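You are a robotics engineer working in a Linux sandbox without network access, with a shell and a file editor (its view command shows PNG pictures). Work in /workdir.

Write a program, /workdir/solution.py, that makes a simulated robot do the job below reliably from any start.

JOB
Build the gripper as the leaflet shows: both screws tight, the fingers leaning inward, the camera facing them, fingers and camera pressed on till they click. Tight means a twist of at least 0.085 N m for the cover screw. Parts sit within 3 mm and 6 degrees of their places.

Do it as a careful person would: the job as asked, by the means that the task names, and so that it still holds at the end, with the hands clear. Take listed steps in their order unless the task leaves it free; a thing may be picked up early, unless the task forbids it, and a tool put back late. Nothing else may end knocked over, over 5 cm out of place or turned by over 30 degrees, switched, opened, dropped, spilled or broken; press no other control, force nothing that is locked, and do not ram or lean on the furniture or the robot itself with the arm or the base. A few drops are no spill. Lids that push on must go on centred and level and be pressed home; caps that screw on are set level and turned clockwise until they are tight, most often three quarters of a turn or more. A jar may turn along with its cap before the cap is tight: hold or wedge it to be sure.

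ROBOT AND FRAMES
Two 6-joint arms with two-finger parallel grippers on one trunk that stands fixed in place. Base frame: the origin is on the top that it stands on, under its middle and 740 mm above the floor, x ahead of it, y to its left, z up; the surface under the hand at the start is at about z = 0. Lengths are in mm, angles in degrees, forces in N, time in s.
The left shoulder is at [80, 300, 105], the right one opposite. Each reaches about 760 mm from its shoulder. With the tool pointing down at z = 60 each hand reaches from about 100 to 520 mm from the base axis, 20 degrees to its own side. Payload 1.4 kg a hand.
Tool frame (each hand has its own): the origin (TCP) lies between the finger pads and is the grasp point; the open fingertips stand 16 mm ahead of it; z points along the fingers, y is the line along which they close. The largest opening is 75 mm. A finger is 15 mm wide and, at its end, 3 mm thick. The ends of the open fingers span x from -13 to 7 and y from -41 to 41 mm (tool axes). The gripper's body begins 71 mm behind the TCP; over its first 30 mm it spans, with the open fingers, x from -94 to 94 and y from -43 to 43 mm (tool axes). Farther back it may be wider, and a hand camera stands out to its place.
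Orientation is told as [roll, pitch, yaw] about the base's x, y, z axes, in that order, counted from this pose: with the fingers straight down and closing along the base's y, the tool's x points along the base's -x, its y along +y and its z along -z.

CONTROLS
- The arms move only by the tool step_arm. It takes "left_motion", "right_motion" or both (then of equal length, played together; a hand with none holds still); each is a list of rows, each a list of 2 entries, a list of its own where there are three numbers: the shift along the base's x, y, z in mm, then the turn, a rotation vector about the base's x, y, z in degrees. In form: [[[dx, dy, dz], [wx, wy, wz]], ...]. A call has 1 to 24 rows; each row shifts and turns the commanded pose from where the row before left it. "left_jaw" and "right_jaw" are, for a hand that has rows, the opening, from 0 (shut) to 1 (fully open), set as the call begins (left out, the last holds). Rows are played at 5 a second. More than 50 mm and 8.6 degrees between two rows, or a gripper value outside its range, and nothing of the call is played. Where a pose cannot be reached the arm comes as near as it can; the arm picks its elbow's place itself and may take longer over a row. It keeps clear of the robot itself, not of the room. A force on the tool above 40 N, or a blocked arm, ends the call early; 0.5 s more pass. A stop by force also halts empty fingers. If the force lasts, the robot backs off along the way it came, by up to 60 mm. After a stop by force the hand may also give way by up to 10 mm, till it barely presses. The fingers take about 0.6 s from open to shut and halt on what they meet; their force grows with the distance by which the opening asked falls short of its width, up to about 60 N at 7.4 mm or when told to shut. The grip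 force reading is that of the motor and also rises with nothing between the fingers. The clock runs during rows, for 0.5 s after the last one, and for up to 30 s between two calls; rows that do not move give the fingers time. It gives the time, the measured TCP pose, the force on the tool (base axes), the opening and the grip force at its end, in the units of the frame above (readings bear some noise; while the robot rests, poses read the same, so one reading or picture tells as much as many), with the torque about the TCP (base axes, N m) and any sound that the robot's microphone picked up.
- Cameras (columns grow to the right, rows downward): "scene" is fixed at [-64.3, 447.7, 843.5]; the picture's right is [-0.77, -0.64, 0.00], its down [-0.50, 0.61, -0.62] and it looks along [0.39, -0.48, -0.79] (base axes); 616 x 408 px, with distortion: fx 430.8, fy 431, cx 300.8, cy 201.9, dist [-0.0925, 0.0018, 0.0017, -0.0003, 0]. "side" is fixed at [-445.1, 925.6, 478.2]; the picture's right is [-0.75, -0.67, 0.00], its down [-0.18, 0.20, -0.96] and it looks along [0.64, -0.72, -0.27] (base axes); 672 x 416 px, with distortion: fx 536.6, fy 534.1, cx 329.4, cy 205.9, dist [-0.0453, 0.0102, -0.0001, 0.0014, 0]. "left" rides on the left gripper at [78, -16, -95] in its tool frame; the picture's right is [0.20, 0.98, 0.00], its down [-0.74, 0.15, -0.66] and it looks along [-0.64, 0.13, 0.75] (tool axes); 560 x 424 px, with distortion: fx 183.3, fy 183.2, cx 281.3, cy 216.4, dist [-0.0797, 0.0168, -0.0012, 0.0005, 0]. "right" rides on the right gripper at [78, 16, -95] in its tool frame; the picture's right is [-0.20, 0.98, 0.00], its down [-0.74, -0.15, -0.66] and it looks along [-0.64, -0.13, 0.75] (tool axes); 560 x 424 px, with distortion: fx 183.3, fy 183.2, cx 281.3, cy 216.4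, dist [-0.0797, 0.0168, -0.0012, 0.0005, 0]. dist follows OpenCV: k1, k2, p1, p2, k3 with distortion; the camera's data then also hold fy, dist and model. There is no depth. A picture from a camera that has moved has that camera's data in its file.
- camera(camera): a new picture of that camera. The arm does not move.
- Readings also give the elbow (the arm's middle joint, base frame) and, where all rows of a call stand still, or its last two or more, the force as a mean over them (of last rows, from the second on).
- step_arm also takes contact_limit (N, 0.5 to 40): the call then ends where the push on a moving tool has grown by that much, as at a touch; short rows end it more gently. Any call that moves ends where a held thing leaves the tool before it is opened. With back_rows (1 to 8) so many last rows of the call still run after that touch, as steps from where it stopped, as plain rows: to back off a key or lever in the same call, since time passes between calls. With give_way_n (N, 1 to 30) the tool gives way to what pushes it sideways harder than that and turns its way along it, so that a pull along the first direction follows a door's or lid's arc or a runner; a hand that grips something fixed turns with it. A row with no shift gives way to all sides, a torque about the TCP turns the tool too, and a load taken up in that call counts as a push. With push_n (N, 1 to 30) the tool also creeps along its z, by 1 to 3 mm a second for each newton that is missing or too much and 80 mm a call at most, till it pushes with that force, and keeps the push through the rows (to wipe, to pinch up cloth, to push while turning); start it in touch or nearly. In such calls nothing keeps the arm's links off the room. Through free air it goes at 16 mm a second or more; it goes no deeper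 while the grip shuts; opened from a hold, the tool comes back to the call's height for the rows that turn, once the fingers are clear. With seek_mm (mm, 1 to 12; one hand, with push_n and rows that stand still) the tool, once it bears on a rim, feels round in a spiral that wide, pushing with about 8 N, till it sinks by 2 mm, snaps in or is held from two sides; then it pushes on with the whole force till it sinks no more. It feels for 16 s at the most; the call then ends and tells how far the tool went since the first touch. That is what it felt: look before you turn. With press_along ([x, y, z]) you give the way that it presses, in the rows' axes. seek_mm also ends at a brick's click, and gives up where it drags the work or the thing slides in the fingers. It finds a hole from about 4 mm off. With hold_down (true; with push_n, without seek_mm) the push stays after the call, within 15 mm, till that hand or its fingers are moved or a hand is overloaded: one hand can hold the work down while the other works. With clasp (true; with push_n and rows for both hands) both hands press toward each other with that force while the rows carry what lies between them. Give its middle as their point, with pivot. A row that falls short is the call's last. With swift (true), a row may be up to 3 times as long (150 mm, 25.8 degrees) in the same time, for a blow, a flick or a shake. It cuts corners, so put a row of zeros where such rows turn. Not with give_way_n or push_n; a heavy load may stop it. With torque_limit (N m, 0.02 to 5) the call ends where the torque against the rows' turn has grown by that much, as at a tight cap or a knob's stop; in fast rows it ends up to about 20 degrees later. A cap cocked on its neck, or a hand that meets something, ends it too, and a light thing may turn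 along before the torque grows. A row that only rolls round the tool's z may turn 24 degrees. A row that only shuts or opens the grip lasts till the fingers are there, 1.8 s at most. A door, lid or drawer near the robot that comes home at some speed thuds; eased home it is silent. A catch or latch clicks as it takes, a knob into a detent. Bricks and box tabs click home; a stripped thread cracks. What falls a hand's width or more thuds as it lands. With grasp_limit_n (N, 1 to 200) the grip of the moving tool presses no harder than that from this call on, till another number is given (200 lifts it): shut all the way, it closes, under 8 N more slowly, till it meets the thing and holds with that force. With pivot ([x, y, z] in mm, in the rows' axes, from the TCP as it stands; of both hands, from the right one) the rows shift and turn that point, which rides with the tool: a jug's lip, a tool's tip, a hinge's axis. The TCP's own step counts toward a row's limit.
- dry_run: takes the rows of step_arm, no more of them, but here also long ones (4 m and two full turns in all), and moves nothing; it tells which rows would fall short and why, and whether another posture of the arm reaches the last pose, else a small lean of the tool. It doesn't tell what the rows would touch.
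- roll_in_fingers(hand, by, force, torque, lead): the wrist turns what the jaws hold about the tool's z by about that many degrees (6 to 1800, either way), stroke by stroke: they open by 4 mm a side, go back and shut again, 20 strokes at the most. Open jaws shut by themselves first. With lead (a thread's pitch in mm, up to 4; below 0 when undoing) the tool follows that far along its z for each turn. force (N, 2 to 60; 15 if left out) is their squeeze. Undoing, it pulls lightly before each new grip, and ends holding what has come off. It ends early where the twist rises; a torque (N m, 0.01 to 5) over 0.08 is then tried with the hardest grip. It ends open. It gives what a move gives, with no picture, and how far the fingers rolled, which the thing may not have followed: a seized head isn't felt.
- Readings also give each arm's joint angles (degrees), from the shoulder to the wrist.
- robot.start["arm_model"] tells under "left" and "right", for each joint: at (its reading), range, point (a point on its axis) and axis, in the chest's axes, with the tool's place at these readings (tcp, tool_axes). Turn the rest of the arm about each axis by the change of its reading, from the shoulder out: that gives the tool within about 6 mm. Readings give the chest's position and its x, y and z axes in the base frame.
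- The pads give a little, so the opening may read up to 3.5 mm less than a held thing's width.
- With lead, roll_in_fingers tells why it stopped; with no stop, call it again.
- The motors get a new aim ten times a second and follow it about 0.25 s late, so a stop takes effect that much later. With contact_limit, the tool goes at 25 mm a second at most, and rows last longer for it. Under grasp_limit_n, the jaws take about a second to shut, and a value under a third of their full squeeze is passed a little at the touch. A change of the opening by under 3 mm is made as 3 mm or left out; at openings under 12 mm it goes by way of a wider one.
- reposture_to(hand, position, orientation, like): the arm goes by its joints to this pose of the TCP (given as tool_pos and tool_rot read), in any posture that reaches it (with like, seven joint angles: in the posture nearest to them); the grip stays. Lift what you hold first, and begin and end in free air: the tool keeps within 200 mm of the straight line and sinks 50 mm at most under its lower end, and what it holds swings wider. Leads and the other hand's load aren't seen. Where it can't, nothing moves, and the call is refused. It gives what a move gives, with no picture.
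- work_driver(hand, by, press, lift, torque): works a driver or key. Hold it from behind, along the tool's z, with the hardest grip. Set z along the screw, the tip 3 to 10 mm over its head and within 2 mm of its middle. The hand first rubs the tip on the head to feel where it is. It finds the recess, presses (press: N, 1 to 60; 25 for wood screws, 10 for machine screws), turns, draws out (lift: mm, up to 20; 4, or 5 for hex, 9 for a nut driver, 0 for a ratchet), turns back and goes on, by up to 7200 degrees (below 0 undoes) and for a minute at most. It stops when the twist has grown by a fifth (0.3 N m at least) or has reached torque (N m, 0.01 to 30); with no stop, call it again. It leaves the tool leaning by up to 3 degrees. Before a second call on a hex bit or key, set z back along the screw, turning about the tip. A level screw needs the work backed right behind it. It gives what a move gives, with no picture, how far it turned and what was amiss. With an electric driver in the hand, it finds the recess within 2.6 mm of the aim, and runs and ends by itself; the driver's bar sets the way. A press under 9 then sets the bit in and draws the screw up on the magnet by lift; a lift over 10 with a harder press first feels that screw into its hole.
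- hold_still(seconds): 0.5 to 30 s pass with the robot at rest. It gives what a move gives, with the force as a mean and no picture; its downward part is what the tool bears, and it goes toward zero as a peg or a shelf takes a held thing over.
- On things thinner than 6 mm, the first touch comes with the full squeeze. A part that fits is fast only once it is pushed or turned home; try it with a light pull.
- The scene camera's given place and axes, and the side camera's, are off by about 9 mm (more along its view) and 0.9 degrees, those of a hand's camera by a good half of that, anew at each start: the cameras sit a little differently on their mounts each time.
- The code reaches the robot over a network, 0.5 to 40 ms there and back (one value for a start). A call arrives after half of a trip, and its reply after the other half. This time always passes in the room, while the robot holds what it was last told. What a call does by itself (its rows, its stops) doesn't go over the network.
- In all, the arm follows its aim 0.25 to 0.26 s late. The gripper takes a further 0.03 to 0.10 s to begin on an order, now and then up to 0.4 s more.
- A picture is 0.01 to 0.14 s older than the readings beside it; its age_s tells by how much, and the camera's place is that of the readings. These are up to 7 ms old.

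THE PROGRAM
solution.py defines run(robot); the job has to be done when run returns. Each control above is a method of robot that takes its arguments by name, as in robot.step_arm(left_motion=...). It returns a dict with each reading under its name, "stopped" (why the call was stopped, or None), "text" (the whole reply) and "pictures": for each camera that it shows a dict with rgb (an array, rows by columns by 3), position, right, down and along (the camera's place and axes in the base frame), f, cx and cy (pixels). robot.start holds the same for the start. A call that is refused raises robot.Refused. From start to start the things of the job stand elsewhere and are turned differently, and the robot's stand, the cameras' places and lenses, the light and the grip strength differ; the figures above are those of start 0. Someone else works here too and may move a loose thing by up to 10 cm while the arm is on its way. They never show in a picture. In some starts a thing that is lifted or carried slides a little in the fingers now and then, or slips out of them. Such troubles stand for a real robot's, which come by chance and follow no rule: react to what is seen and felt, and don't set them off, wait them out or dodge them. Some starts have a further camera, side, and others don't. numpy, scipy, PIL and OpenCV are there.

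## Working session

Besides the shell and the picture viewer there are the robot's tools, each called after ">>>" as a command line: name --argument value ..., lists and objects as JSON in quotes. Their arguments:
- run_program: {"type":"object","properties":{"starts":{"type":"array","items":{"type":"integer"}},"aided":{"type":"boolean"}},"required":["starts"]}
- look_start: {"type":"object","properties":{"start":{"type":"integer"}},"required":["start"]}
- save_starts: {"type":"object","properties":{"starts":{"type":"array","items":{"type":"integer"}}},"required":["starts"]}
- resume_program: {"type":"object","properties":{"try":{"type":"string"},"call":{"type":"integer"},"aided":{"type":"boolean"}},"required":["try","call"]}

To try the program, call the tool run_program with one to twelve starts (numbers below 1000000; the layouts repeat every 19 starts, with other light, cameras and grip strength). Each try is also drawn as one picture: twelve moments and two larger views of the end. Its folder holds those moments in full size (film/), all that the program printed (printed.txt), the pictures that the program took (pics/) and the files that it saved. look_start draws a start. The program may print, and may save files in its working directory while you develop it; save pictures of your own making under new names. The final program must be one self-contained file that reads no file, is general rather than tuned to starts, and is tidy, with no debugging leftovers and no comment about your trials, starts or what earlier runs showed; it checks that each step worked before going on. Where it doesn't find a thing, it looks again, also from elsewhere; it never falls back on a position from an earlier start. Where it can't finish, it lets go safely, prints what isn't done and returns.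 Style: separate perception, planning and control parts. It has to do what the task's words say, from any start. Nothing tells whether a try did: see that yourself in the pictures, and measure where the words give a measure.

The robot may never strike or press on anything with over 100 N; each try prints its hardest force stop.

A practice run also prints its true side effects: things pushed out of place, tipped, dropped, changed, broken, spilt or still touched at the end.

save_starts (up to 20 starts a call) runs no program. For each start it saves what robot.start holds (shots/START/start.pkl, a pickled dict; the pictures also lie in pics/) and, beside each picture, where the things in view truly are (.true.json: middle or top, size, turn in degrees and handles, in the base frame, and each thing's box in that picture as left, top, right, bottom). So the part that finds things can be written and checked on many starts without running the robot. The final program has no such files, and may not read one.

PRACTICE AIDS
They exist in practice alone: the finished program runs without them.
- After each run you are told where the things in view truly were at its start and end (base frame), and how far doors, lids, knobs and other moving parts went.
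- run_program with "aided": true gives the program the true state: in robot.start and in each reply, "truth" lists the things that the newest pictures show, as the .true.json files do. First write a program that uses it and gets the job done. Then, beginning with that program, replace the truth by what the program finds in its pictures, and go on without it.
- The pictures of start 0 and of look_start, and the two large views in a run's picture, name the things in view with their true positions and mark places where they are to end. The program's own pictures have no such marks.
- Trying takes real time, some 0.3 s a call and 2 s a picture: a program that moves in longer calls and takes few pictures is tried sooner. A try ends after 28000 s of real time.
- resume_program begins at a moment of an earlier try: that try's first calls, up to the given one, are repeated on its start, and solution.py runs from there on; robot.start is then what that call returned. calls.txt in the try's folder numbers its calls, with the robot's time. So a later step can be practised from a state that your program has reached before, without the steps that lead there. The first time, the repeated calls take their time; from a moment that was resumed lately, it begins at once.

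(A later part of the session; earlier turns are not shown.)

```bash
cd /workdir; cat src/d_arm.py src/e_vision.py
```

```text
# ----------------------------------------------------------------------------
# Planning: the arms, what they may touch, and their paths
# ----------------------------------------------------------------------------

JOINTS = [0, 1, 3, 4, 5, 6]


def tool_axes(yaw, pitch=0.0, roll=0.0):
    """The tool's axes when it heads along yaw, its fingers swung forward by pitch."""
    return rot([0, 0, yaw]) @ rot([0, -pitch, 0]) @ rot([roll, 0, 0]) @ TOOL_DOWN


class Chain:
    """Forward and inverse kinematics of one arm, for many postures at once."""

    def __init__(self, model, chest):
        self.at = np.array(model["at"])[JOINTS]
        self.low, self.high = np.array(model["range"])[JOINTS].T
        self.low[2] = max(self.low[2], 20.0)
        self.point = apply(chest, np.array(model["point"])[JOINTS])
        self.axis = unit(np.array(model["axis"])[JOINTS]) @ chest[:3, :3].T
        self.tool = chest @ frame(orthonormal(np.array(model["tool_axes"]).T), model["tcp"])
        self.cross = np.array([skew(a) for a in self.axis])
        self.foot = self.point[0] * [1, 1, 0]

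    def corrected(self, footing, error):
        """The same arm on another footing, its joints being off their readings by error."""
        twin = copy.copy(self)
        twin.at, twin.tool = self.at - error, footing @ self.tool
        twin.point, twin.axis = apply(footing, self.point), self.axis @ footing[:3, :3].T
        twin.cross = np.array([skew(a) for a in twin.axis])
        return twin

    def links(self, q):
        """Tool poses, and the points and axes of the joints."""
        turn = np.radians(np.atleast_2d(q) - self.at)[..., None, None]
        moves = np.zeros(turn.shape[:2] + (4, 4))
        moves[..., :3, :3] = np.eye(3) + np.sin(turn) * self.cross + (1 - np.cos(turn)) * (self.cross @ self.cross)
        moves[..., :3, 3] = self.point - (moves[..., :3, :3] @ self.point[..., None])[..., 0]
        moves[..., 3, 3] = 1
        for k in range(1, 6):
            moves[:, k] = moves[:, k - 1] @ moves[:, k]
        points = (moves[..., :3, :3] @ self.point[..., None])[..., 0] + moves[..., :3, 3]
        return moves[:, 5] @ self.tool, points, (moves[..., :3, :3] @ self.axis[..., None])[..., 0]

    def pose(self, q):
        return self.links(q)[0][0]

    def rates(self, q, point):
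        """For each joint, the shift of a point on the tool and the tool's turn, per degree."""
        _, (points,), (axes,) = self.links(q)
        return np.c_[np.radians(np.cross(axes, point - points)), axes]

    def guess(self, poses):
        reach = poses[:, :3, 3] - 130 * poses[:, :3, 2] - 44 * poses[:, :3, 0] - self.foot
        bearing = np.degrees(np.arctan2(reach[:, 1], reach[:, 0]))
        heading = np.degrees(np.arctan2(-poses[:, 0, 1], poses[:, 1, 1]))
        q = np.tile([0.0, 15, 90, 55, 90, 0], (len(poses), 1))
        q[:, 0] = bearing * self.axis[0, 2]
        q[:, 5] = wrap(heading - bearing) * self.axis[5, 2]
        return q

    def solve(self, poses, start=None):
        """Joint angles for the poses, and by how many degrees they keep off their limits."""
        poses = np.asarray(poses).reshape(-1, 4, 4)
        q = self.guess(poses) if start is None else np.array(np.broadcast_to(start, (len(poses), 6)))
        todo = np.arange(len(poses))
        for _ in range(25):
            tool, points, axes = self.links(q[todo])
            turn = np.cross(tool[:, :3, :3], poses[todo, :3, :3], axis=1).sum(2) / 2
            error = np.c_[poses[todo, :3, 3] - tool[:, :3, 3], 200 * turn]
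            far = np.abs(error).max(1) > 0.01
            todo = todo[far]
            if not len(todo):
                break
            rows = np.concatenate([np.cross(axes, tool[:, None, :3, 3] - points), 200 * axes], 2)[far]
            step = np.linalg.solve(rows @ rows.transpose(0, 2, 1) + 20 * np.eye(6), rows @ error[far, :, None])
            step = np.degrees(step[..., 0])
            q[todo] += step * np.minimum(1, 25 / np.abs(step).max(1, keepdims=True))
            q[todo] = np.clip(q[todo], self.low - 8, self.high + 8)
        room = np.minimum(q - self.low, self.high - q).min(1)
        room[todo] = -99
        return q, room


def line_of_balls(a, b, radius, gap):
    count = int(norm(np.subtract(b, a)) / gap) + 2
    return np.c_[np.linspace(a, b, count), np.full(count, radius)]


def jaw_balls():
    """Balls that fill the finger on the tool's +y side when the jaws are shut."""
    balls = []
    for z in (14, 11, 7, 2, -4, -12, -21, -32, -44, -58):
        rear, inner, outer = (np.interp(-z, -JAW_PROFILE[:, 0], column) for column in JAW_PROFILE.T[1:])
        r, y = (outer - inner) / 2, (outer + inner) / 2
        balls.append(line_of_balls([JAW_FRONT - 0.85 * r, y, z], [rear + r, y, z], r, max(4.5, 1.7 * r)))
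    return np.vstack(balls + [[[-86, 13, -66, 13], [-3, 13, -64, 12]]])


JAW_BALLS = jaw_balls()


def hand_balls(opening, lens):
    """Balls that fill the hand; those far from the fingertips are grown by a margin."""
    jaw = JAW_BALLS + [0, opening / 2, 0, 0]
    lens = lens + [8, 0, -9]
    balls = np.vstack([line_of_balls([x, -36, -85], [x, 36, -85], 17, 30) for x in (-12, -45, -78)]
                      + [line_of_balls([-44, 0, -115], [-44, 0, -175], 31, 35), [[-78, 0, -115, 24], [*lens, 20]],
                         line_of_balls(lens, [-15, 0, -122], 8, 16), jaw, jaw * [1, -1, 1, 1]])
    balls[:, 3] += 0.05 * np.maximum(norm(balls[:, [0, 2]] - [0, 15], axis=1) - 12, 0)
    return balls


def part_balls(kind, pose):
    """Balls that fill a held part."""
    balls = []
    for low, high in kind.boxes:
        counts = np.ceil((high - low) / np.clip((high - low).min(), 8, 14)).astype(int)
        cell = (high - low) / counts
        centres = low + cell * (np.array(list(np.ndindex(*counts))) + 0.5)
        balls.append(np.c_[apply(pose, centres), np.full(len(centres), 0.42 * norm(cell))])
    return np.vstack(balls)


def carried(poses, balls):
    """The balls as each of the poses places them."""
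    centres = balls[:, :3] @ poses[:, :3, :3].transpose(0, 2, 1) + poses[:, None, :3, 3]
    return np.concatenate([centres, np.broadcast_to(balls[:, 3:], centres.shape[:2] + (1,))], 2)


class Boxes:
    """Obstacles as boxes, each given by a pose and two opposite corners."""

    def __init__(self, boxes):
        self.into = np.array([inv(pose @ shift(np.add(low, high) / 2)) for pose, low, high in boxes], np.float32)
        self.half = np.array([np.subtract(high, low) / 2 for _, low, high in boxes], np.float32)

    def gap(self, balls):
        """Distance of each ball from the nearest box."""
        centres = balls[..., :3].reshape(-1, 3).astype(np.float32)
        local = (centres @ self.into[:, :3, :3].reshape(-1, 3).T).reshape(len(centres), -1, 3) + self.into[:, :3, 3]
        beyond = np.abs(local) - self.half
        outside = np.maximum(beyond, 0)
        distance = np.sqrt(np.einsum("nbk,nbk->nb", outside, outside)) + np.minimum(beyond.max(2), 0)
        return distance.min(1).reshape(balls.shape[:-1]) - balls[..., 3]


def gap_to_segment(balls, a, b):
    """Distance of balls (postures by balls) from one segment for each posture."""
    span, offset = (b - a)[:, None], balls[..., :3] - a[:, None]
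    t = np.clip((offset * span).sum(2) / (span * span).sum(2), 0, 1)
    return norm(offset - t[..., None] * span, axis=2) - balls[..., 3]


# ----------------------------------------------------------------------------
# Perception: pictures, and shapes laid over them
# ----------------------------------------------------------------------------

def ramp(value, zero, one):
    return np.clip((value - zero) / (one - zero), 0, 1)


def sample(image, pixels):
    flat = pixels.reshape(-1, 2).astype(np.float32)
    rows = np.pad(flat, ((0, -len(flat) % 1000 or 1000), (0, 0))).reshape(-1, 1000, 2)
    values = cv2.remap(image, rows, None, cv2.INTER_LINEAR, borderMode=cv2.BORDER_REPLICATE)
    return values.reshape((-1,) + image.shape[2:])[:len(flat)].reshape(pixels.shape[:-1] + image.shape[2:])


class Picture:
    """One picture of a hand camera, with the postures and openings that go with it."""

    def __init__(self, data, hand, postures, openings):
        self.hand, self.postures, self.openings = hand, postures, openings
        self.rgb = data["rgb"].astype(np.float32)
        self.size = np.array(self.rgb.shape[1::-1])
        self.focal, self.centre = np.array([data["f"], data["fy"]]), np.array([data["cx"], data["cy"]])
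        self.distortion = data["dist"]
        self.eye = None
        self.view = None
        self._maps = {}

    def project(self, points):
        depth = np.maximum(points[..., 2], 1e-3)
        x, y = np.clip(points[..., 0] / depth, -3, 3), np.clip(points[..., 1] / depth, -3, 3)
        k1, k2, p1, p2, k3 = self.distortion
        r2 = x * x + y * y
        gain = 1 + r2 * (k1 + r2 * (k2 + r2 * k3))
        return self.centre + self.focal * np.stack([x * gain + 2 * p1 * x * y + p2 * (r2 + 2 * x * x),
                                                    y * gain + 2 * p2 * x * y + p1 * (r2 + 2 * y * y)], -1)

    def shows(self, points, border=4):
        pixels = self.project(points)
        return (points[..., 2] > 15) & ((pixels > border) & (pixels < self.size - 1 - border)).all(-1)

    def colour(self, colour):
        """How much each pixel looks like that colour; the hand's own body tells what grey is."""
        if colour not in self._maps:
            smooth = cv2.GaussianBlur(self.rgb, (0, 0), 0.7)
            logs = np.log(smooth + 10)
            height, width = logs.shape[:2]
            body = slice(int(0.91 * height), height - 3), slice(int(0.42 * width), int(0.58 * width))
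            red, blue = (c - np.median(c[body]) for c in (logs[..., 0] - logs[..., 1], logs[..., 2] - logs[..., 1]))
            warmth, tint = 1.96 * red - 3.11 * blue, np.abs(0.85 * red + 0.53 * blue)
            wood = ramp(warmth, 0.45, 0.7) * ramp(warmth, 1.9, 1.6) * ramp(tint, 0.1, 0.06)
            level = smooth[..., 1] / np.median(smooth[..., 1][wood > 0.5] if wood.max() > 0.5 else 140)
            wood *= ramp(level, 0.25, 0.35)
            grey = (1 - wood) * ramp(warmth, 1.2, 0.9) * ramp(warmth, -1.0, -0.6) * ramp(tint, 0.22, 0.14)
            maps = {WOOD: wood, DARK: grey * ramp(level, 0.95, 0.7), PALE: grey * ramp(level, 0.35, 0.55),
                    BLUE: ramp(blue, 0.15, 0.3) * ramp(red, -0.05, -0.15),
                    TEAL: ramp(red, -0.15, -0.35) * ramp(blue + 0.2 * red, 0.15, 0.05),
                    GOLD: ramp(blue, -0.36, -0.5) * ramp(red + 0.3 * blue, 0.25, 0.15),
                    ORANGE: ramp(red, 0.3, 0.45) * ramp(blue, -0.2, -0.32) * ramp(red + 0.3 * blue, 0.15, 0.25),
                    RED: ramp(red, 0.3, 0.5) * ramp(blue, -0.32, -0.2)}
            plain = ramp(np.hypot(red, blue), 0.4, 0.3)
            maps[BLACK] = plain * ramp(level + 0.25 * wood, 0.75, 0.5)
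            maps[DARK] = np.maximum(maps[DARK], plain * ramp(level, 0.4, 0.3))
            self._maps.update({name: value.astype(np.float32) for name, value in maps.items()})
        return self._maps[colour]

    def slopes(self):
        """The squared colour gradients xx, xy and yy."""
        if "slopes" not in self._maps:
            smooth = cv2.GaussianBlur(self.rgb, (0, 0), 0.9)
            gx, gy = cv2.Sobel(smooth, -1, 1, 0) / 8, cv2.Sobel(smooth, -1, 0, 1) / 8
            self._maps["slopes"] = np.dstack([(gx * gx).sum(2), (gx * gy).sum(2), (gy * gy).sum(2)])
        return self._maps["slopes"]

    def own_hand(self):
        """The jaws and the palm, each with its pose as this camera sees it."""
        half = self.openings[self.hand] / 2
        return [(jaw, self.eye @ shift([0, side * half, 0])) for side, jaw in JAWS.items()] + [(PALM, self.eye)]

    def clear(self):
        """Where the hand does not stand in the way."""
        if "clear" not in self._maps:
            covered = np.zeros(self.rgb.shape[:2], np.uint8)
            steps = np.linspace(0, 1, 6)[:, None, None, None]
            for shape, pose in self.own_hand():
                corners = apply(pose, shape.corners)
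                rims = corners + steps * (np.roll(corners, -1, axis=1) - corners)
                for rim in self.project(rims).transpose(1, 2, 0, 3).reshape(len(corners), -1, 2):
                    cv2.fillPoly(covered, [np.clip(rim, -4000, 4000).astype(np.int32)], 1)
            self._maps["clear"] = 1 - cv2.dilate(covered, np.ones((7, 7))).astype(np.float32)
        return self._maps["clear"]


class Outline:
    """The edges of a shape that a picture should show, the shape being posed in the camera's axes."""

    def __init__(self, picture, shape, pose, others=(), most=None):
        self.picture, self.shape = picture, shape
        eye = inv(pose)[:3, 3]
        toward = eye - shape.point
        first, second = (toward * shape.first).sum(1) > 0, (toward * shape.second).sum(1) > 0
        k = np.flatnonzero((first != second) | (first & shape.crease))
        stride = 1 if most is None else len(k) // most + 1
        k = k[::stride]
        k = k[picture.shows(apply(pose, shape.point[k]))]
        k = k[~shape.hides(eye, shape.point[k])]
        self.possible = max(len(k), 1)
        for other, its_pose in others:
            k = k[~other.hides(inv(its_pose)[:3, 3], apply(inv(its_pose) @ pose, shape.point[k]), spare=1.2)]
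        self.index, self.rim = k, (first != second)[k]
        self.point, self.paint = shape.point[k], shape.paint[k]
        self.outward = (shape.first + shape.second)[k]
        self.share = stride * shape.length[k] * np.where(shape.soft[k] & ~self.rim, 0.15, 1)
        self.place(pose)

    def place(self, pose):
        self.pose = pose
        self.pixel = self.picture.project(apply(pose, self.point))
        along = self.flow(self.shape.tangent[self.index])
        self.normal = unit(along[:, ::-1] * [-1, 1])
        self.normal *= np.where((self.flow(self.outward) * self.normal).sum(1) < 0, -1, 1)[:, None]
        self.weight = norm(along, axis=1) * self.share

    def flow(self, motion):
        """Pixels moved for a motion of the points, given in the shape's axes."""
        return (self.picture.project(apply(self.pose, self.point + 0.05 * motion)) - self.pixel) / 0.05

    def gradient(self):
        """How a small motion of the shape moves each edge across itself."""
        by_shift = np.stack([(self.flow(axis) * self.normal).sum(1) for axis in np.eye(3)], 1)
        return np.c_[by_shift, np.radians(np.cross(self.point, by_shift))]

    def bias(self):
        """The covariance of what blur and shading may feign: a small shape's distance and tilt above all."""
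        middle = np.average(self.point, 0, self.weight)
        extent = np.average(((self.pixel - np.average(self.pixel, 0, self.weight)) ** 2).sum(1), 0, self.weight) + 10
        ray = middle - inv(self.pose)[:3, 3]
        along = np.outer(ray, ray)
        bias = np.zeros((6, 6))
        bias[:3, :3] = along * (20 / extent) ** 2 + np.eye(3) * (ray @ ray) * (0.15 / self.picture.focal[0]) ** 2
        bias[3:, 3:] = (np.eye(3) - along / (ray @ ray)) * (500 / extent) ** 2 + np.eye(3) * 50 / extent
        return adjoint(shift(middle)) @ bias @ adjoint(shift(middle)).T

    def edge_score(self, moved=0.0):
        xx, xy, yy = np.moveaxis(sample(self.picture.slopes(), self.pixel + moved), -1, 0)
        nx, ny = self.normal.T
        across = np.maximum(xx * nx * nx + 2 * xy * nx * ny + yy * ny * ny, 0)
        across, lengthwise = np.sqrt(across), np.sqrt(np.maximum(xx + yy - across, 0))
        return ((across - lengthwise) / (across + lengthwise + 8)) @ self.weight / (self.weight.sum() + 5)

    def colour_score(self, moved=0.0, gap=1.5, contrast=1.0):
        """The mean of the right colour just inside the rim, less that just outside."""
        total = 0.0
        for paint in np.unique(self.paint[self.rim]):
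            k = self.rim & (self.paint == paint)
            pixels, colour = (self.pixel + moved)[..., k, :], self.picture.colour(paint)
            inside, outside = (sample(colour, pixels + side * gap * self.normal[k]) for side in (-1, 1))
            total = total + (inside - contrast * outside) @ self.weight[k]
        return total / (self.weight[self.rim].sum() + 5)

    def find_edges(self, reach):
        """Distance in pixels to the likeliest edge near each point, and its sharpness."""
        steps = np.arange(-reach - 1, reach + 1.01, 0.5)
        line = self.pixel[:, None] + steps[:, None] * self.normal[:, None]
        beside = 0.7 * (self.normal[:, ::-1] * [1, -1])[:, None]
        profile = sum(cv2.remap(self.picture.rgb, (line + k * beside).astype(np.float32), None, cv2.INTER_CUBIC,
                                borderMode=cv2.BORDER_REPLICATE) for k in (-1, 0, 1)) / 3
        slope = norm(profile[:, 2:] - profile[:, :-2], axis=2) / np.sqrt(3)
        before, middle, after = slope[:, :-2], slope[:, 1:-1], slope[:, 2:]
        steps = steps[2:-2]
        merit = ((middle >= before) & (middle > after)) * np.sqrt(middle) * np.exp(-(steps / reach) ** 2)
        best = np.arange(len(merit)), merit.argmax(1)
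        a, b, c = before[best], middle[best], after[best]
        offset = steps[best[1]] + 0.25 * (a - c) / np.minimum(a - 2 * b + c, -1e-6)
        return np.clip(offset, -reach, reach), (merit[best] > 0) * b * b / (b * b + 36)


@dataclass
class Fit:
    """A shape fitted to a picture: its pose, what the edges tell about it, and how well they agree."""
    pose: np.ndarray
    information: np.ndarray
    pull: np.ndarray
    agreement: float
    score: float
    length: float
    bare: float


EDGE_WEIGHT = 3.0


def best_shift(outline, reach):
    """The pose, moved across the view by up to reach pixels, that suits the picture best."""
    pose = outline.pose
    centre = apply(pose, outline.point).mean(0)
    first = unit(np.cross(EY, centre))
    ways = np.array([first, np.cross(unit(centre), first)]) @ pose[:3, :3]
    flows = np.array([outline.flow(way) for way in ways])
    scale = norm(flows, axis=2).mean(1)
    steps = np.linspace(-reach, reach, 2 * int(min(reach, 14)) + 1)
    grid = np.stack(np.meshgrid(steps, steps), -1).reshape(-1, 2)
    moved = np.tensordot(grid / scale, flows, 1)
    score = outline.edge_score(moved) + 0.5 * outline.colour_score(moved) - 0.04 * (grid ** 2).sum(1) / reach ** 2
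    return pose @ shift(grid[score.argmax()] / scale @ ways)


def fit_shape(picture, shape, expected, doubt, others=(), start=None):
    """Lays a shape on the edges of a picture; doubt is the covariance of its expected pose."""
    pose = expected if start is None else start
    outline = Outline(picture, shape, pose, others, most=250)
    if outline.weight.sum() < 15:
        return None
    slope = outline.gradient()
    reach = 3 * np.sqrt(np.percentile(((slope @ doubt) * slope).sum(1), 75))
    if reach > 2:
        pose = best_shift(outline, min(reach, 28))
    stiffness = np.linalg.inv(doubt + 1e-6 * np.eye(6))
    reaches = [5, 4, 3] * int(reach > 6) + [3, 2.5] * int(reach > 2) + [2, 2, 1.5, 1.5]
    for turn, reach in enumerate(reaches):
        if turn % 3 == 0:
            outline = Outline(picture, shape, pose, others)
            if outline.weight.sum() < 15:
                return None
        outline.place(pose)
        offset, sharpness = outline.find_edges(reach)
        slope, step, away = outline.gradient(), np.zeros(6), as_step(inv(expected) @ pose)
        for _ in range(4):
            miss = offset - slope @ step
            weight = EDGE_WEIGHT * outline.weight * sharpness / (1 + (miss / (0.3 * reach)) ** 2) ** 2
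            information = (slope * weight[:, None]).T @ slope
            step = np.linalg.solve(information + stiffness, slope.T @ (weight * offset) - stiffness @ away)
        pose = pose @ nudge(step)
    miss = offset - slope @ step
    outline.place(pose)
    length = outline.weight.sum()
    agreement = (outline.weight * ramp(sharpness, 0.05, 0.3) * ramp(np.abs(miss), 0.8, 0.4)).sum() / length
    score = outline.edge_score() + 0.5 * outline.colour_score()
    trust = np.linalg.inv(np.eye(6) * (1 + weight.sum() / 600) + information @ outline.bias())
    return Fit(pose, trust @ information, trust @ slope.T @ (weight * miss), agreement, score, length,
               len(outline.index) / outline.possible)
```

```bash
cd /workdir; cat src/f_belief.py src/g_scene.py src/h_clutter.py
```

```text
# ----------------------------------------------------------------------------
# Perception: where the hands, their cameras and the things truly are
# ----------------------------------------------------------------------------

HANDS = ("left", "right")


def read_pose(reading, hand):
    axes = Rotation.from_euler("xyz", reading[hand + "_tool_rot"], degrees=True).as_matrix()
    return frame(axes @ TOOL_DOWN, reading[hand + "_tool_pos"])


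def camera_pose(data):
    return frame(orthonormal(np.array([data["right"], data["down"], data["along"]]).T), data["position"])


def spread(*sigmas):
    return np.diag(np.square(np.array(sigmas, float)))


@dataclass(eq=False)
class Thing:
    """Its pose is in the base frame, or in the tool frame while a hand holds it."""
    kind: "Kind"
    pose: np.ndarray
    rows: slice
    hand: str = None
    fitted: bool = False

    @property
    def points(self):
        """A few points spread over it."""
        points = self.kind.shape.point
        return apply(self.pose, points[::len(points) // 24 + 1])


class Belief:
    """A Kalman filter over the arms' errors, the cameras' mounts and the things' poses.

    An arm's errors are its joints' offsets, their play, and the misplacement of its foot.
    """
    SAG = [0, 0.85, -1.7, 1.5, 0, 0] + [0] * 6 + [0, 0, -6, 0, -0.85, 0]
    OFFSET = [0.5, 0.35, 0.5, 2.5, 1.2, 2.5]
    PLAY = [0.1, 0.03, 0.03, 0.06, 0.06, 0.07]
    FADE = [0.5, 15, 15, 15, 10, 5]
    FOOT = [12, 4, 2.5, 0.3, 0.3, 0.01]

    def __init__(self, start):
        chest = shift(start["chest position"])
        self.chains = {hand: Chain(start["arm_model"][hand], chest) for hand in HANDS}
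        self.mounts = {hand: inv(read_pose(start, hand)) @ camera_pose(start["pictures"][hand]) for hand in HANDS}
        self.errors = {hand: np.array(self.SAG) for hand in HANDS}
        self.last = {hand: self.posture(start, hand) for hand in HANDS}
        self.things = []
        self.cov = np.zeros((0, 0))
        self.arm_rows = {hand: self._grow(spread(*self.OFFSET, *self.PLAY, *self.FOOT)) for hand in HANDS}
        self.mount_rows = {hand: self._grow(spread(4, 4, 6, 0.3, 0.3, 0.3)) for hand in HANDS}
        for hand in HANDS:
            self.absorb(partial(self.tool, hand, self.last[hand]), read_pose(start, hand), spread(0.4, 0.4, 0.3, 0, 0, 0))

    def _grow(self, block):
        size = len(self.cov)
        self.cov = np.pad(self.cov, (0, len(block)))
        self.cov[size:, size:] = block
        return slice(size, len(self.cov))

    def posture(self, reading, hand):
        """The joint angles that give the pose as it is read."""
        angles = np.array(reading[hand + "_joint angles"])[JOINTS]
        return self.chains[hand].solve(read_pose(reading, hand), angles)[0][0]

    def add(self, kind, pose, doubt):
        self.things.append(Thing(kind, pose, self._grow(doubt)))
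        return self.things[-1]

    def reset(self, thing, pose, doubt, hand=None):
        self.cov[thing.rows], self.cov[:, thing.rows] = 0, 0
        self.cov[thing.rows, thing.rows] = doubt
        thing.pose, thing.hand = pose, hand

    def loosen(self, thing, doubt):
        self.cov[thing.rows, thing.rows] += doubt

    def moved(self, hand, posture):
        """Lets the play of the joints fade as the arm moves on."""
        kept = np.exp(-norm(posture - self.last[hand]) / np.array(self.FADE))
        rows = np.arange(6, 12) + self.arm_rows[hand].start
        self.errors[hand][6:12] *= kept
        self.cov[rows] *= kept[:, None]
        self.cov[:, rows] *= kept
        self.cov[rows, rows] += (1 - kept ** 2) * np.square(self.PLAY)
        self.last[hand] = posture

    def arm(self, hand):
        """The arm as it truly moves for given readings of its joints."""
        chain, errors = self.chains[hand], self.errors[hand]
        return chain.corrected(shift(chain.foot) @ nudge(errors[12:]) @ shift(-chain.foot), errors[:6] + errors[6:12])

    def tool(self, hand, posture):
        """The tool's true pose, and how that depends on what the filter holds."""
        arm = self.arm(hand)
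        tool = arm.pose(posture)
        by_joint = (arm.rates(posture, tool[:3, 3]).reshape(6, 2, 3) @ tool[:3, :3]).reshape(6, 6).T
        slope = np.zeros((6, len(self.cov)))
        slope[:, self.arm_rows[hand]] = np.hstack([by_joint, by_joint, adjoint(inv(tool) @ shift(arm.foot))])
        return tool, slope

    def camera(self, hand, posture):
        tool, slope = self.tool(hand, posture)
        slope = adjoint(inv(self.mounts[hand])) @ slope
        slope[:, self.mount_rows[hand]] += np.eye(6)
        return tool @ self.mounts[hand], slope

    def located(self, thing, postures):
        pose, slope = thing.pose, np.zeros((6, len(self.cov)))
        if thing.hand:
            tool, slope = self.tool(thing.hand, postures[thing.hand])
            pose, slope = tool @ thing.pose, adjoint(inv(thing.pose)) @ slope
        slope[:, thing.rows] += np.eye(6)
        return pose, slope

    def relative(self, thing, other, postures):
        """The thing's pose in the other's axes."""
        (pose, slope), (base, by_base) = self.located(thing, postures), self.located(other, postures)
        pose = inv(base) @ pose
        return pose, slope - adjoint(inv(pose)) @ by_base

    def hand_over(self, thing, hand, postures):
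        """From now on the thing goes with that hand, or with the table if there is none."""
        pose, slope = self.located(thing, postures)
        if hand:
            tool, by_tool = self.tool(hand, postures[hand])
            pose = inv(tool) @ pose
            slope = slope - adjoint(inv(pose)) @ by_tool
        link = slope @ self.cov
        self.cov[thing.rows], self.cov[:, thing.rows] = link, link.T
        self.cov[thing.rows, thing.rows] = link @ slope.T
        thing.pose, thing.hand = pose, hand

    def seen(self, thing, picture):
        """The thing's pose in the camera's axes."""
        camera, by_camera = self.camera(picture.hand, picture.postures[picture.hand])
        pose, slope = self.located(thing, picture.postures)
        pose = inv(camera) @ pose
        return pose, slope - adjoint(inv(pose)) @ by_camera

    def seen_hand(self, hand):
        slope = np.zeros((6, len(self.cov)))
        slope[:, self.mount_rows[hand]] = -adjoint(self.mounts[hand])
        return inv(self.mounts[hand]), slope

    def aim(self, picture):
        """Tells a picture where it was taken from."""
        picture.eye = inv(self.mounts[picture.hand])
        picture.view = inv(self.camera(picture.hand, picture.postures[picture.hand])[0])

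    def _apply(self, step):
        for hand in HANDS:
            self.errors[hand] = self.errors[hand] + step[self.arm_rows[hand]]
            self.mounts[hand] = self.mounts[hand] @ nudge(step[self.mount_rows[hand]])
        for thing in self.things:
            thing.pose = thing.pose @ nudge(step[thing.rows])

    def absorb(self, predict, pose, information, pull=np.zeros(6)):
        """Takes in a measured pose; predict gives the expected one and its slope."""
        total = np.zeros(len(self.cov))
        for _ in range(2):
            expected, slope = predict()
            link = self.cov @ slope.T
            gain = link @ np.linalg.inv(np.eye(6) + information @ slope @ link)
            step = gain @ (pull + information @ (as_step(inv(expected) @ pose) + slope @ total))
            self._apply(step - total)
            total = step
        self.cov -= gain @ information @ link.T
        self.cov = (self.cov + self.cov.T) / 2

    def assume(self, predict, pose, sigmas, about=(0, 0, 0)):
        """Takes in that a pose is known, to within sigmas for shifts of a point and turns about it."""
        into = adjoint(shift(np.negative(about)))
        self.absorb(predict, pose, into.T @ np.diag(1 / np.square(sigmas)) @ into)

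    def in_hand(self, thing):
        slope = np.zeros((6, len(self.cov)))
        slope[:, thing.rows] = np.eye(6)
        return thing.pose, slope

    def clamp(self, thing, hold):
        """Takes in that the jaws have centred a part and squared it to their pads."""
        grip = hold.grip
        axes = frame(rot([0, 0, grip.yaw]), [0, 0, grip.low + grip.bite / 2])
        away = as_step(inv(thing.pose @ axes) @ inv(hold.pose) @ axes)
        squared = np.array([0, 1, 0, 1, 0, grip.flat])
        pose = thing.pose @ axes @ nudge(away * squared) @ inv(axes)
        self.loosen(thing, adjoint(axes) @ spread(0.25, 30, 0.25, 30, 0.5, 30 if grip.flat else 1.5) @ adjoint(axes).T)
        into = adjoint(inv(axes))
        self.absorb(partial(self.in_hand, thing), pose, into.T @ np.diag(squared * 25.0) @ into)

    def surprise(self, predict, pose, information):
        """By how many standard deviations a measured pose misses the expected one."""
        expected, slope = predict()
        miss = as_step(inv(expected) @ pose)
        return np.sqrt(miss @ np.linalg.solve(np.eye(6) + information @ slope @ self.cov @ slope.T, information @ miss))


# ----------------------------------------------------------------------------
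# Perception: finding and following the things on the table
# ----------------------------------------------------------------------------

CELL = 3.0
TABLE = np.stack(np.meshgrid(np.arange(-150, 720, CELL), np.arange(-620, 620, CELL), indexing="ij"), -1)


def on_table(picture, height):
    """The pixels of the table's cells at that height, and how well the picture shows each."""
    points = apply(picture.view, np.dstack([TABLE, np.full(TABLE.shape[:2], height)])).astype(np.float32)
    pixels, distance = picture.project(points).astype(np.float32), norm(points, axis=2)
    steepness = (inv(picture.view)[2, 3] - height) / distance
    weight = cv2.remap(picture.clear(), pixels, None, cv2.INTER_NEAREST) * (points[..., 2] > 30)
    return pixels, weight * ramp(steepness, 0.25, 0.6) * np.minimum(1, (280 / distance) ** 2)


def colour_share(pictures, colour, height):
    """For each cell of the table, the share of the views that see that colour there."""
    votes, total = 0, 0.05
    for picture in pictures:
        pixels, weight = on_table(picture, height)
        found, wood = (cv2.remap(picture.colour(c), pixels, None, cv2.INTER_LINEAR) for c in (colour, WOOD))
        votes = votes + weight * found
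        total = total + weight * (0.2 + 0.8 * np.minimum(found + wood, 1))
    return (votes / total).astype(np.float32)


def blurred(cells, radius):
    return cv2.GaussianBlur(cells, (0, 0), max(radius / CELL, 0.5))


def turns_of(kind, step):
    return np.arange(0, kind.period, step) if kind.period else [0.0]


class Scene:
    """What is known of the table, and the ways of learning more from pictures."""

    def __init__(self, start):
        self.belief = Belief(start)
        self.pictures = []

    def all(self, kind):
        return [thing for thing in self.belief.things if thing.kind is kind]

    @property
    def housing(self):
        return self.all(HOUSING)[0]

    def occluders(self, picture, but=None):
        found = picture.own_hand()
        for thing in self.belief.things:
            if thing is not but:
                found.append((thing.kind.shape, self.belief.seen(thing, picture)[0]))
        return found

    def bared(self, eye, points, but=None):
        """Which of the points no thing on the table hides from there."""
        bare = np.ones(len(points), bool)
        for thing in self.belief.things:
            if thing is not but and not thing.hand:
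                into = inv(thing.pose)
                bare &= ~thing.kind.shape.hides(apply(into, eye), apply(into, points), 2)
        return bare

    def see_own_hand(self, picture):
        """Learns how the camera sits on the hand from the fingers that it shows."""
        predict = partial(self.belief.seen_hand, picture.hand)
        expected, slope = predict()
        jaws = Shape.joined([(jaw, shift([0, side * picture.openings[picture.hand] / 2, 0]))
                             for side, jaw in JAWS.items()]).finish(1.5)
        doubt = slope @ self.belief.cov @ slope.T
        starts = [shift([0, 0, depth * np.sqrt(doubt[0, 0] / 25)]) @ expected for depth in (0, -8, 8)]
        fits = [fit_shape(picture, jaws, expected, doubt, [(PALM, start)], start) for start in starts]
        fit = max(filter(None, fits), key=lambda fit: fit.agreement, default=None)
        if fit and fit.agreement > 0.6:
            self.belief.absorb(predict, fit.pose, fit.information, fit.pull)
        self.belief.aim(picture)
        return fit

    def follow(self, thing, picture, start=None):
        """Takes in what a picture tells of a thing, if it shows it about where it should be."""
        self.belief.moved(picture.hand, picture.postures[picture.hand])
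        self.belief.aim(picture)
        predict = partial(self.belief.seen, thing, picture)
        expected, slope = predict()
        fit = fit_shape(picture, thing.kind.shape, expected, slope @ self.belief.cov @ slope.T,
                        self.occluders(picture, thing), start)
        if not fit or fit.agreement < 0.65 or fit.score < 0.2 or (fit.bare < 0.3 and not thing.fitted):
            return None
        if self.belief.surprise(predict, fit.pose, fit.information) > 6:
            return None
        self.belief.absorb(predict, fit.pose, fit.information, fit.pull)
        self.belief.aim(picture)
        return fit

    def seeds(self, kind, pictures, floor):
        """Places on the table that have this kind's colour and about its size."""
        size = kind.shape.high - kind.shape.low
        radius = np.sqrt(size[0] * size[1]) / 2
        share = colour_share(pictures, kind.colour, min(0.6 * size[2], 15) if radius < 25 else 4)
        merit = blurred(share, 0.55 * radius) - blurred(share, 1.2 * radius + 6)
        merit *= ramp(blurred(floor, radius + 10), 0.1, 0.3)
        peaks = (merit == cv2.dilate(merit, np.ones((7, 7)))) & (merit > 0.07)
        return TABLE[peaks][np.argsort(-merit[peaks])]

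    def views_of(self, point, colour, pictures, count=3):
        """The pictures that show that colour at that point best, from different sides."""
        choices = []
        for picture in pictures:
            seen = apply(picture.view, point)
            pixel = picture.project(seen)
            if picture.shows(seen, 12):
                around = pixel + np.mgrid[-4:5, -4:5].reshape(2, -1).T
                shown = sample(picture.clear(), around).mean() * min(1, 0.1 + 8 * sample(picture.colour(colour), around).mean())
                toward = unit(inv(picture.view)[:3, 3] - point)
                choices.append([shown * ramp(toward[2], 0.2, 0.5) / norm(seen), toward, picture])
        chosen = []
        while len(chosen) < count and choices:
            merit, toward, picture = choices.pop(int(np.argmax([choice[0] for choice in choices])))
            if merit < 1 / 900:
                break
            chosen.append(picture)
            for choice in choices:
                choice[0] *= 0.6 + 0.4 * ramp(norm(choice[1] - toward), 0, 0.6)
        return chosen

    def guesses(self, kind, poses, reach, views, others):
        """Each of the poses slid over the table to where it suits the views best, the best first."""
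        step = max(1.2, reach / 8)
        steps = np.arange(-int(reach / step), int(reach / step) + 1) * step
        grid = np.stack(np.meshgrid(steps, steps, indexing="ij"), -1)
        found = []
        for pose in poses:
            total = 0
            for picture in views:
                outline = Outline(picture, kind.shape, picture.view @ pose, others[picture], most=120)
                moved = np.tensordot(grid, [outline.flow(pose[k, :3]) for k in (0, 1)], 1)
                gap = max(1.3, step * picture.focal[0] / norm(outline.pose[:3, 3]))
                score = outline.colour_score(moved, gap) + (outline.edge_score(moved) if step < 2 else 0)
                total = total + (score + cv2.dilate(score, np.ones((3, 3)))) / 2
            best = np.unravel_index(total.argmax(), total.shape)
            found.append((total[best] / len(views), shift([*grid[best], 0]) @ pose))
        return sorted(found, key=lambda guess: -guess[0])

    def mark_score(self, kind, pose, picture):
        eye, total = inv(pose)[:3, 3], 0.0
        for place, normal, colour in kind.marks:
            if unit(eye - place) @ normal > 0.2:
                total += sample(picture.colour(colour), picture.project(apply(pose, [place])))[0] - 0.15
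        return 0.3 * total / max(len(kind.marks), 1)

    def judge(self, kind, pose, views, others, doubt):
        """Fits a guess in each view; gives its merit and the mean of the fitted poses."""
        fits = [(picture, fit_shape(picture, kind.shape, picture.view @ pose, doubt, others[picture])) for picture in views]
        fits = [(picture, fit) for picture, fit in fits if fit]
        if not fits:
            return 0.0, pose
        merits = np.array([fit.agreement * fit.score + self.mark_score(kind, fit.pose, picture) for picture, fit in fits])
        weights = np.array([fit.bare for _, fit in fits])
        steps = [as_step(inv(picture.view @ pose) @ fit.pose) for picture, fit in fits]
        step = np.average(steps, 0, np.maximum(merits * weights, 1e-3) ** 2)
        up = pose[2, :3]
        step = np.r_[step[:3] - up * (step[:3] @ up), up * (step[3:] @ up)]
        return merits @ weights / (weights.sum() + 0.3), pose @ nudge(step)

    def identify(self, kind, place, pictures, height=0.0, but=None):
        """The likeliest pose of such a thing standing near that place, and its merit."""
        shape, large = kind.shape, kind.shape.radius > 60
        views = self.views_of(np.array([*place, height + min(shape.middle[2], 14)]), kind.colour, pictures)
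        if not views:
            return 0.0, None
        others = {picture: self.occluders(picture, but) for picture in views}
        poses = [upright(*place, height, turn) @ shift(-shape.middle * [1, 1, 0])
                 for turn in turns_of(kind, 7.5 if large or kind is PINION else 15)]
        guesses = self.guesses(kind, poses, 30 if large else 4 + 0.25 * shape.radius, views, others)
        doubt = spread(6, 6, 5, 1.2, 1.2, 4) if large else spread(1.5, 1.5, 1.5, 0.5, 0.5, 6)
        chosen = []
        for score, pose in guesses:
            if len(chosen) < 3 and score > max(0.08, 0.7 * guesses[0][0]) and all(
                    abs(wrap(yaw_of(pose) - yaw_of(other), kind.period)) > 20 for other in chosen):
                chosen.append(pose)
        return max((self.judge(kind, pose, views, others, doubt) for pose in chosen),
                   key=lambda result: result[0], default=(0.0, None))

    def locate_housing(self):
        """Finds the housing in each hand's pictures, which also tells how each arm errs."""
        for hand in HANDS:
            pictures = [picture for picture in self.pictures if picture.hand == hand]
            seeds = self.seeds(HOUSING, pictures, colour_share(pictures, WOOD, 0))[:3]
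            merit, pose = max((self.identify(HOUSING, seed, pictures) for seed in seeds),
                              key=lambda result: result[0], default=(0, None))
            if merit < 0.3:
                return False
            housing = (self.all(HOUSING) or [self.belief.add(HOUSING, pose, spread(20, 20, 0.05, 0.02, 0.02, 5))])[0]
            starts = [(picture, picture.view @ pose) for picture in self.views_of(pose[:3, 3] + 30 * EZ, PALE, pictures)]
            fits = [fit_shape(picture, HOUSING.shape, start, spread(8, 8, 8, 2, 2, 3), picture.own_hand())
                    for picture, start in starts]
            ranked = sorted((-fit.agreement, k) for k, fit in enumerate(fits) if fit)
            if not any(self.follow(housing, starts[k][0], fits[k].pose) for _, k in ranked):
                return False
            for picture in sorted(pictures, key=lambda picture: norm(apply(picture.view, pose[:3, 3]))):
                self.follow(housing, picture)
        for picture in self.pictures:
            self.belief.aim(picture)
        return True

    def boxes(self, but=None):
        return Boxes([(thing.pose, *corners) for thing in self.belief.things
                      if not thing.hand and thing is not but for corners in thing.kind.boxes])

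    def taken(self, point, margin=3, but=None):
        """Whether a point lies in a known thing on the table."""
        return self.boxes(but).gap(np.array([[*point, margin]]))[0] < 0

    def ground(self, place):
        """The height of what a thing would stand on there."""
        x, y, _ = apply(inv(self.housing.pose), [*place, 0])
        return 8.0 if abs(x) < 80 and abs(y - 9) < 61 else 0.0

    def search(self, kind, pictures):
        """Adds the things of this kind that the pictures show and that are not yet known."""
        floor = colour_share(pictures, WOOD, 0)
        if kind is SCREW:
            floor[norm(TABLE - self.housing.pose[:2, 3], axis=2) < 100] = 1
        seeds = [seed for seed in self.seeds(kind, pictures, floor) if not self.taken([*seed, self.ground(seed) + 3])]
        found = [self.identify(kind, seed, pictures, self.ground(seed)) for seed in seeds[:5 + kind.count]]
        self.debug = [(round(m, 2), None if p is None else p[:2, 3].round().tolist()) for m, p in found]
        for merit, pose in sorted(found, key=lambda result: -result[0]):
            if merit > 0.2 and len(self.all(kind)) < kind.count and not self.taken(apply(pose, kind.boxes[0].mean(0)), 0):
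                thing = self.belief.add(kind, pose, spread(3, 3, 0.1, 0.1, 0.1, 5))
                for picture in self.views_of(apply(pose, kind.boxes[0].mean(0)), kind.colour, pictures, 4):
                    self.follow(thing, picture)

    def find_post(self, pictures):
        """The post stands in the holder, on the side of the key with the red handle."""
        def redness(pose):
            top = apply(pose, [62, 0, 100])
            views = self.views_of(top, RED, pictures)
            return sum(sample(view.colour(RED), view.project(apply(view.view, [top])))[0] for view in views)

        holder = self.all(HOLDER)[0].pose
        holder = max((holder, holder @ upright(0, 0, 0, 180)), key=redness)
        self.belief.add(KEY, holder @ shift([62, 0, 4]), spread(2, 2, 1, 1, 1, 5))
        post = self.belief.add(POST, holder @ shift([15, 0, 4.3]), spread(2, 2, 0.3, 0.5, 0.5, 2))
        for picture in self.views_of(apply(post.pose, [0, 0, 60]), PALE, pictures):
            self.follow(post, picture)


class Clutter:
    """Whatever else stands about: the space through which no picture has shown the table."""
    STEP, TOP = 10.0, 340.0
    CORNER = np.array([-250.0, -750.0, 0.0])
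    SIZE = (110, 151, 50)

    def __init__(self, scene):
        cells = self.CORNER + self.STEP * np.stack(np.indices(self.SIZE), -1)
        ground = cells[:, :, 0]
        beside = scene.boxes().gap(np.dstack([ground, np.full(ground.shape[:2], 30)])) < 0
        low = cells[:, :, :25].astype(np.float32)
        free = sum(self.seen_through(scene, picture, low, beside) for picture in scene.pictures) > 0.5
        height = np.where(free.any(2), self.STEP * free.argmax(2), self.TOP)
        for chain in scene.belief.chains.values():
            swept = norm(ground - chain.foot, axis=2) < 380
            height[swept] = np.minimum(height[swept], 130)
        height = ndimage.grey_opening(height, 2)
        height = np.minimum(height, self.leaning(scene, ground, height))
        self.height = np.where(ground[..., 0] > 350, ndimage.grey_closing(height, (1, 11)), height)
        self.distance = self.STEP * ndimage.distance_transform_edt(cells[..., 2] >= self.height[..., None])

    @staticmethod
    def seen_through(scene, picture, cells, beside):
        """Which cells the picture shows against the table; beside known things, against those too."""
        known = np.zeros(picture.rgb.shape[:2], np.uint8)
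        for thing in scene.belief.things:
            for low, high in thing.kind.boxes:
                corners = apply(picture.view @ thing.pose, list(itertools.product(*zip(low - 3, high + 3))))
                if corners[:, 2].min() > 20:
                    cv2.fillConvexPoly(known, cv2.convexHull(picture.project(corners).astype(np.int32)), 1)
        masks = np.dstack([picture.colour(WOOD), np.maximum(picture.colour(WOOD), cv2.dilate(known, np.ones((3, 3))))])
        masks = cv2.erode((cv2.blur(masks * picture.clear()[..., None], (3, 3)) > 0.5).astype(np.uint8), np.ones((3, 3)))
        points = apply(picture.view, cells)
        seen = sample(masks, picture.project(points))
        downward = inv(picture.view)[2, 3] - cells[..., 2] > 0.2 * norm(points, axis=-1)
        return np.where(beside[..., None], seen[..., 1], seen[..., 0]) * picture.shows(points) * downward

    def leaning(self, scene, ground, height):
        """How high the leaflet can be, as it leans away from the robot; what is not pale may be upright."""
        pale = sample(colour_share(scene.pictures, PALE, 10), (ground[..., 1::-1] - TABLE[0, 0, ::-1]) / CELL)
        pale = ndimage.uniform_filter(pale, (3, 7))
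        limit = np.full(height.shape, self.TOP)
        for row in range(1, len(limit) - 2):
            foot = (height[row - 1] < 20) & (pale[row + 2] > 0.5) & (ground[row, :, 0] > 350)
            limit[row] = np.where(foot, 2 * self.STEP, np.minimum(limit[row - 1] + 1.9 * self.STEP, self.TOP))
        return ndimage.maximum_filter(limit * (height >= 20), (1, 3))

    def gap(self, balls):
        places = (balls[..., :3].reshape(-1, 3) - self.CORNER) / self.STEP
        distance = ndimage.map_coordinates(self.distance, places.T, order=1, mode="nearest")
        return distance.reshape(balls.shape[:-1]) - balls[..., 3] - self.STEP
```

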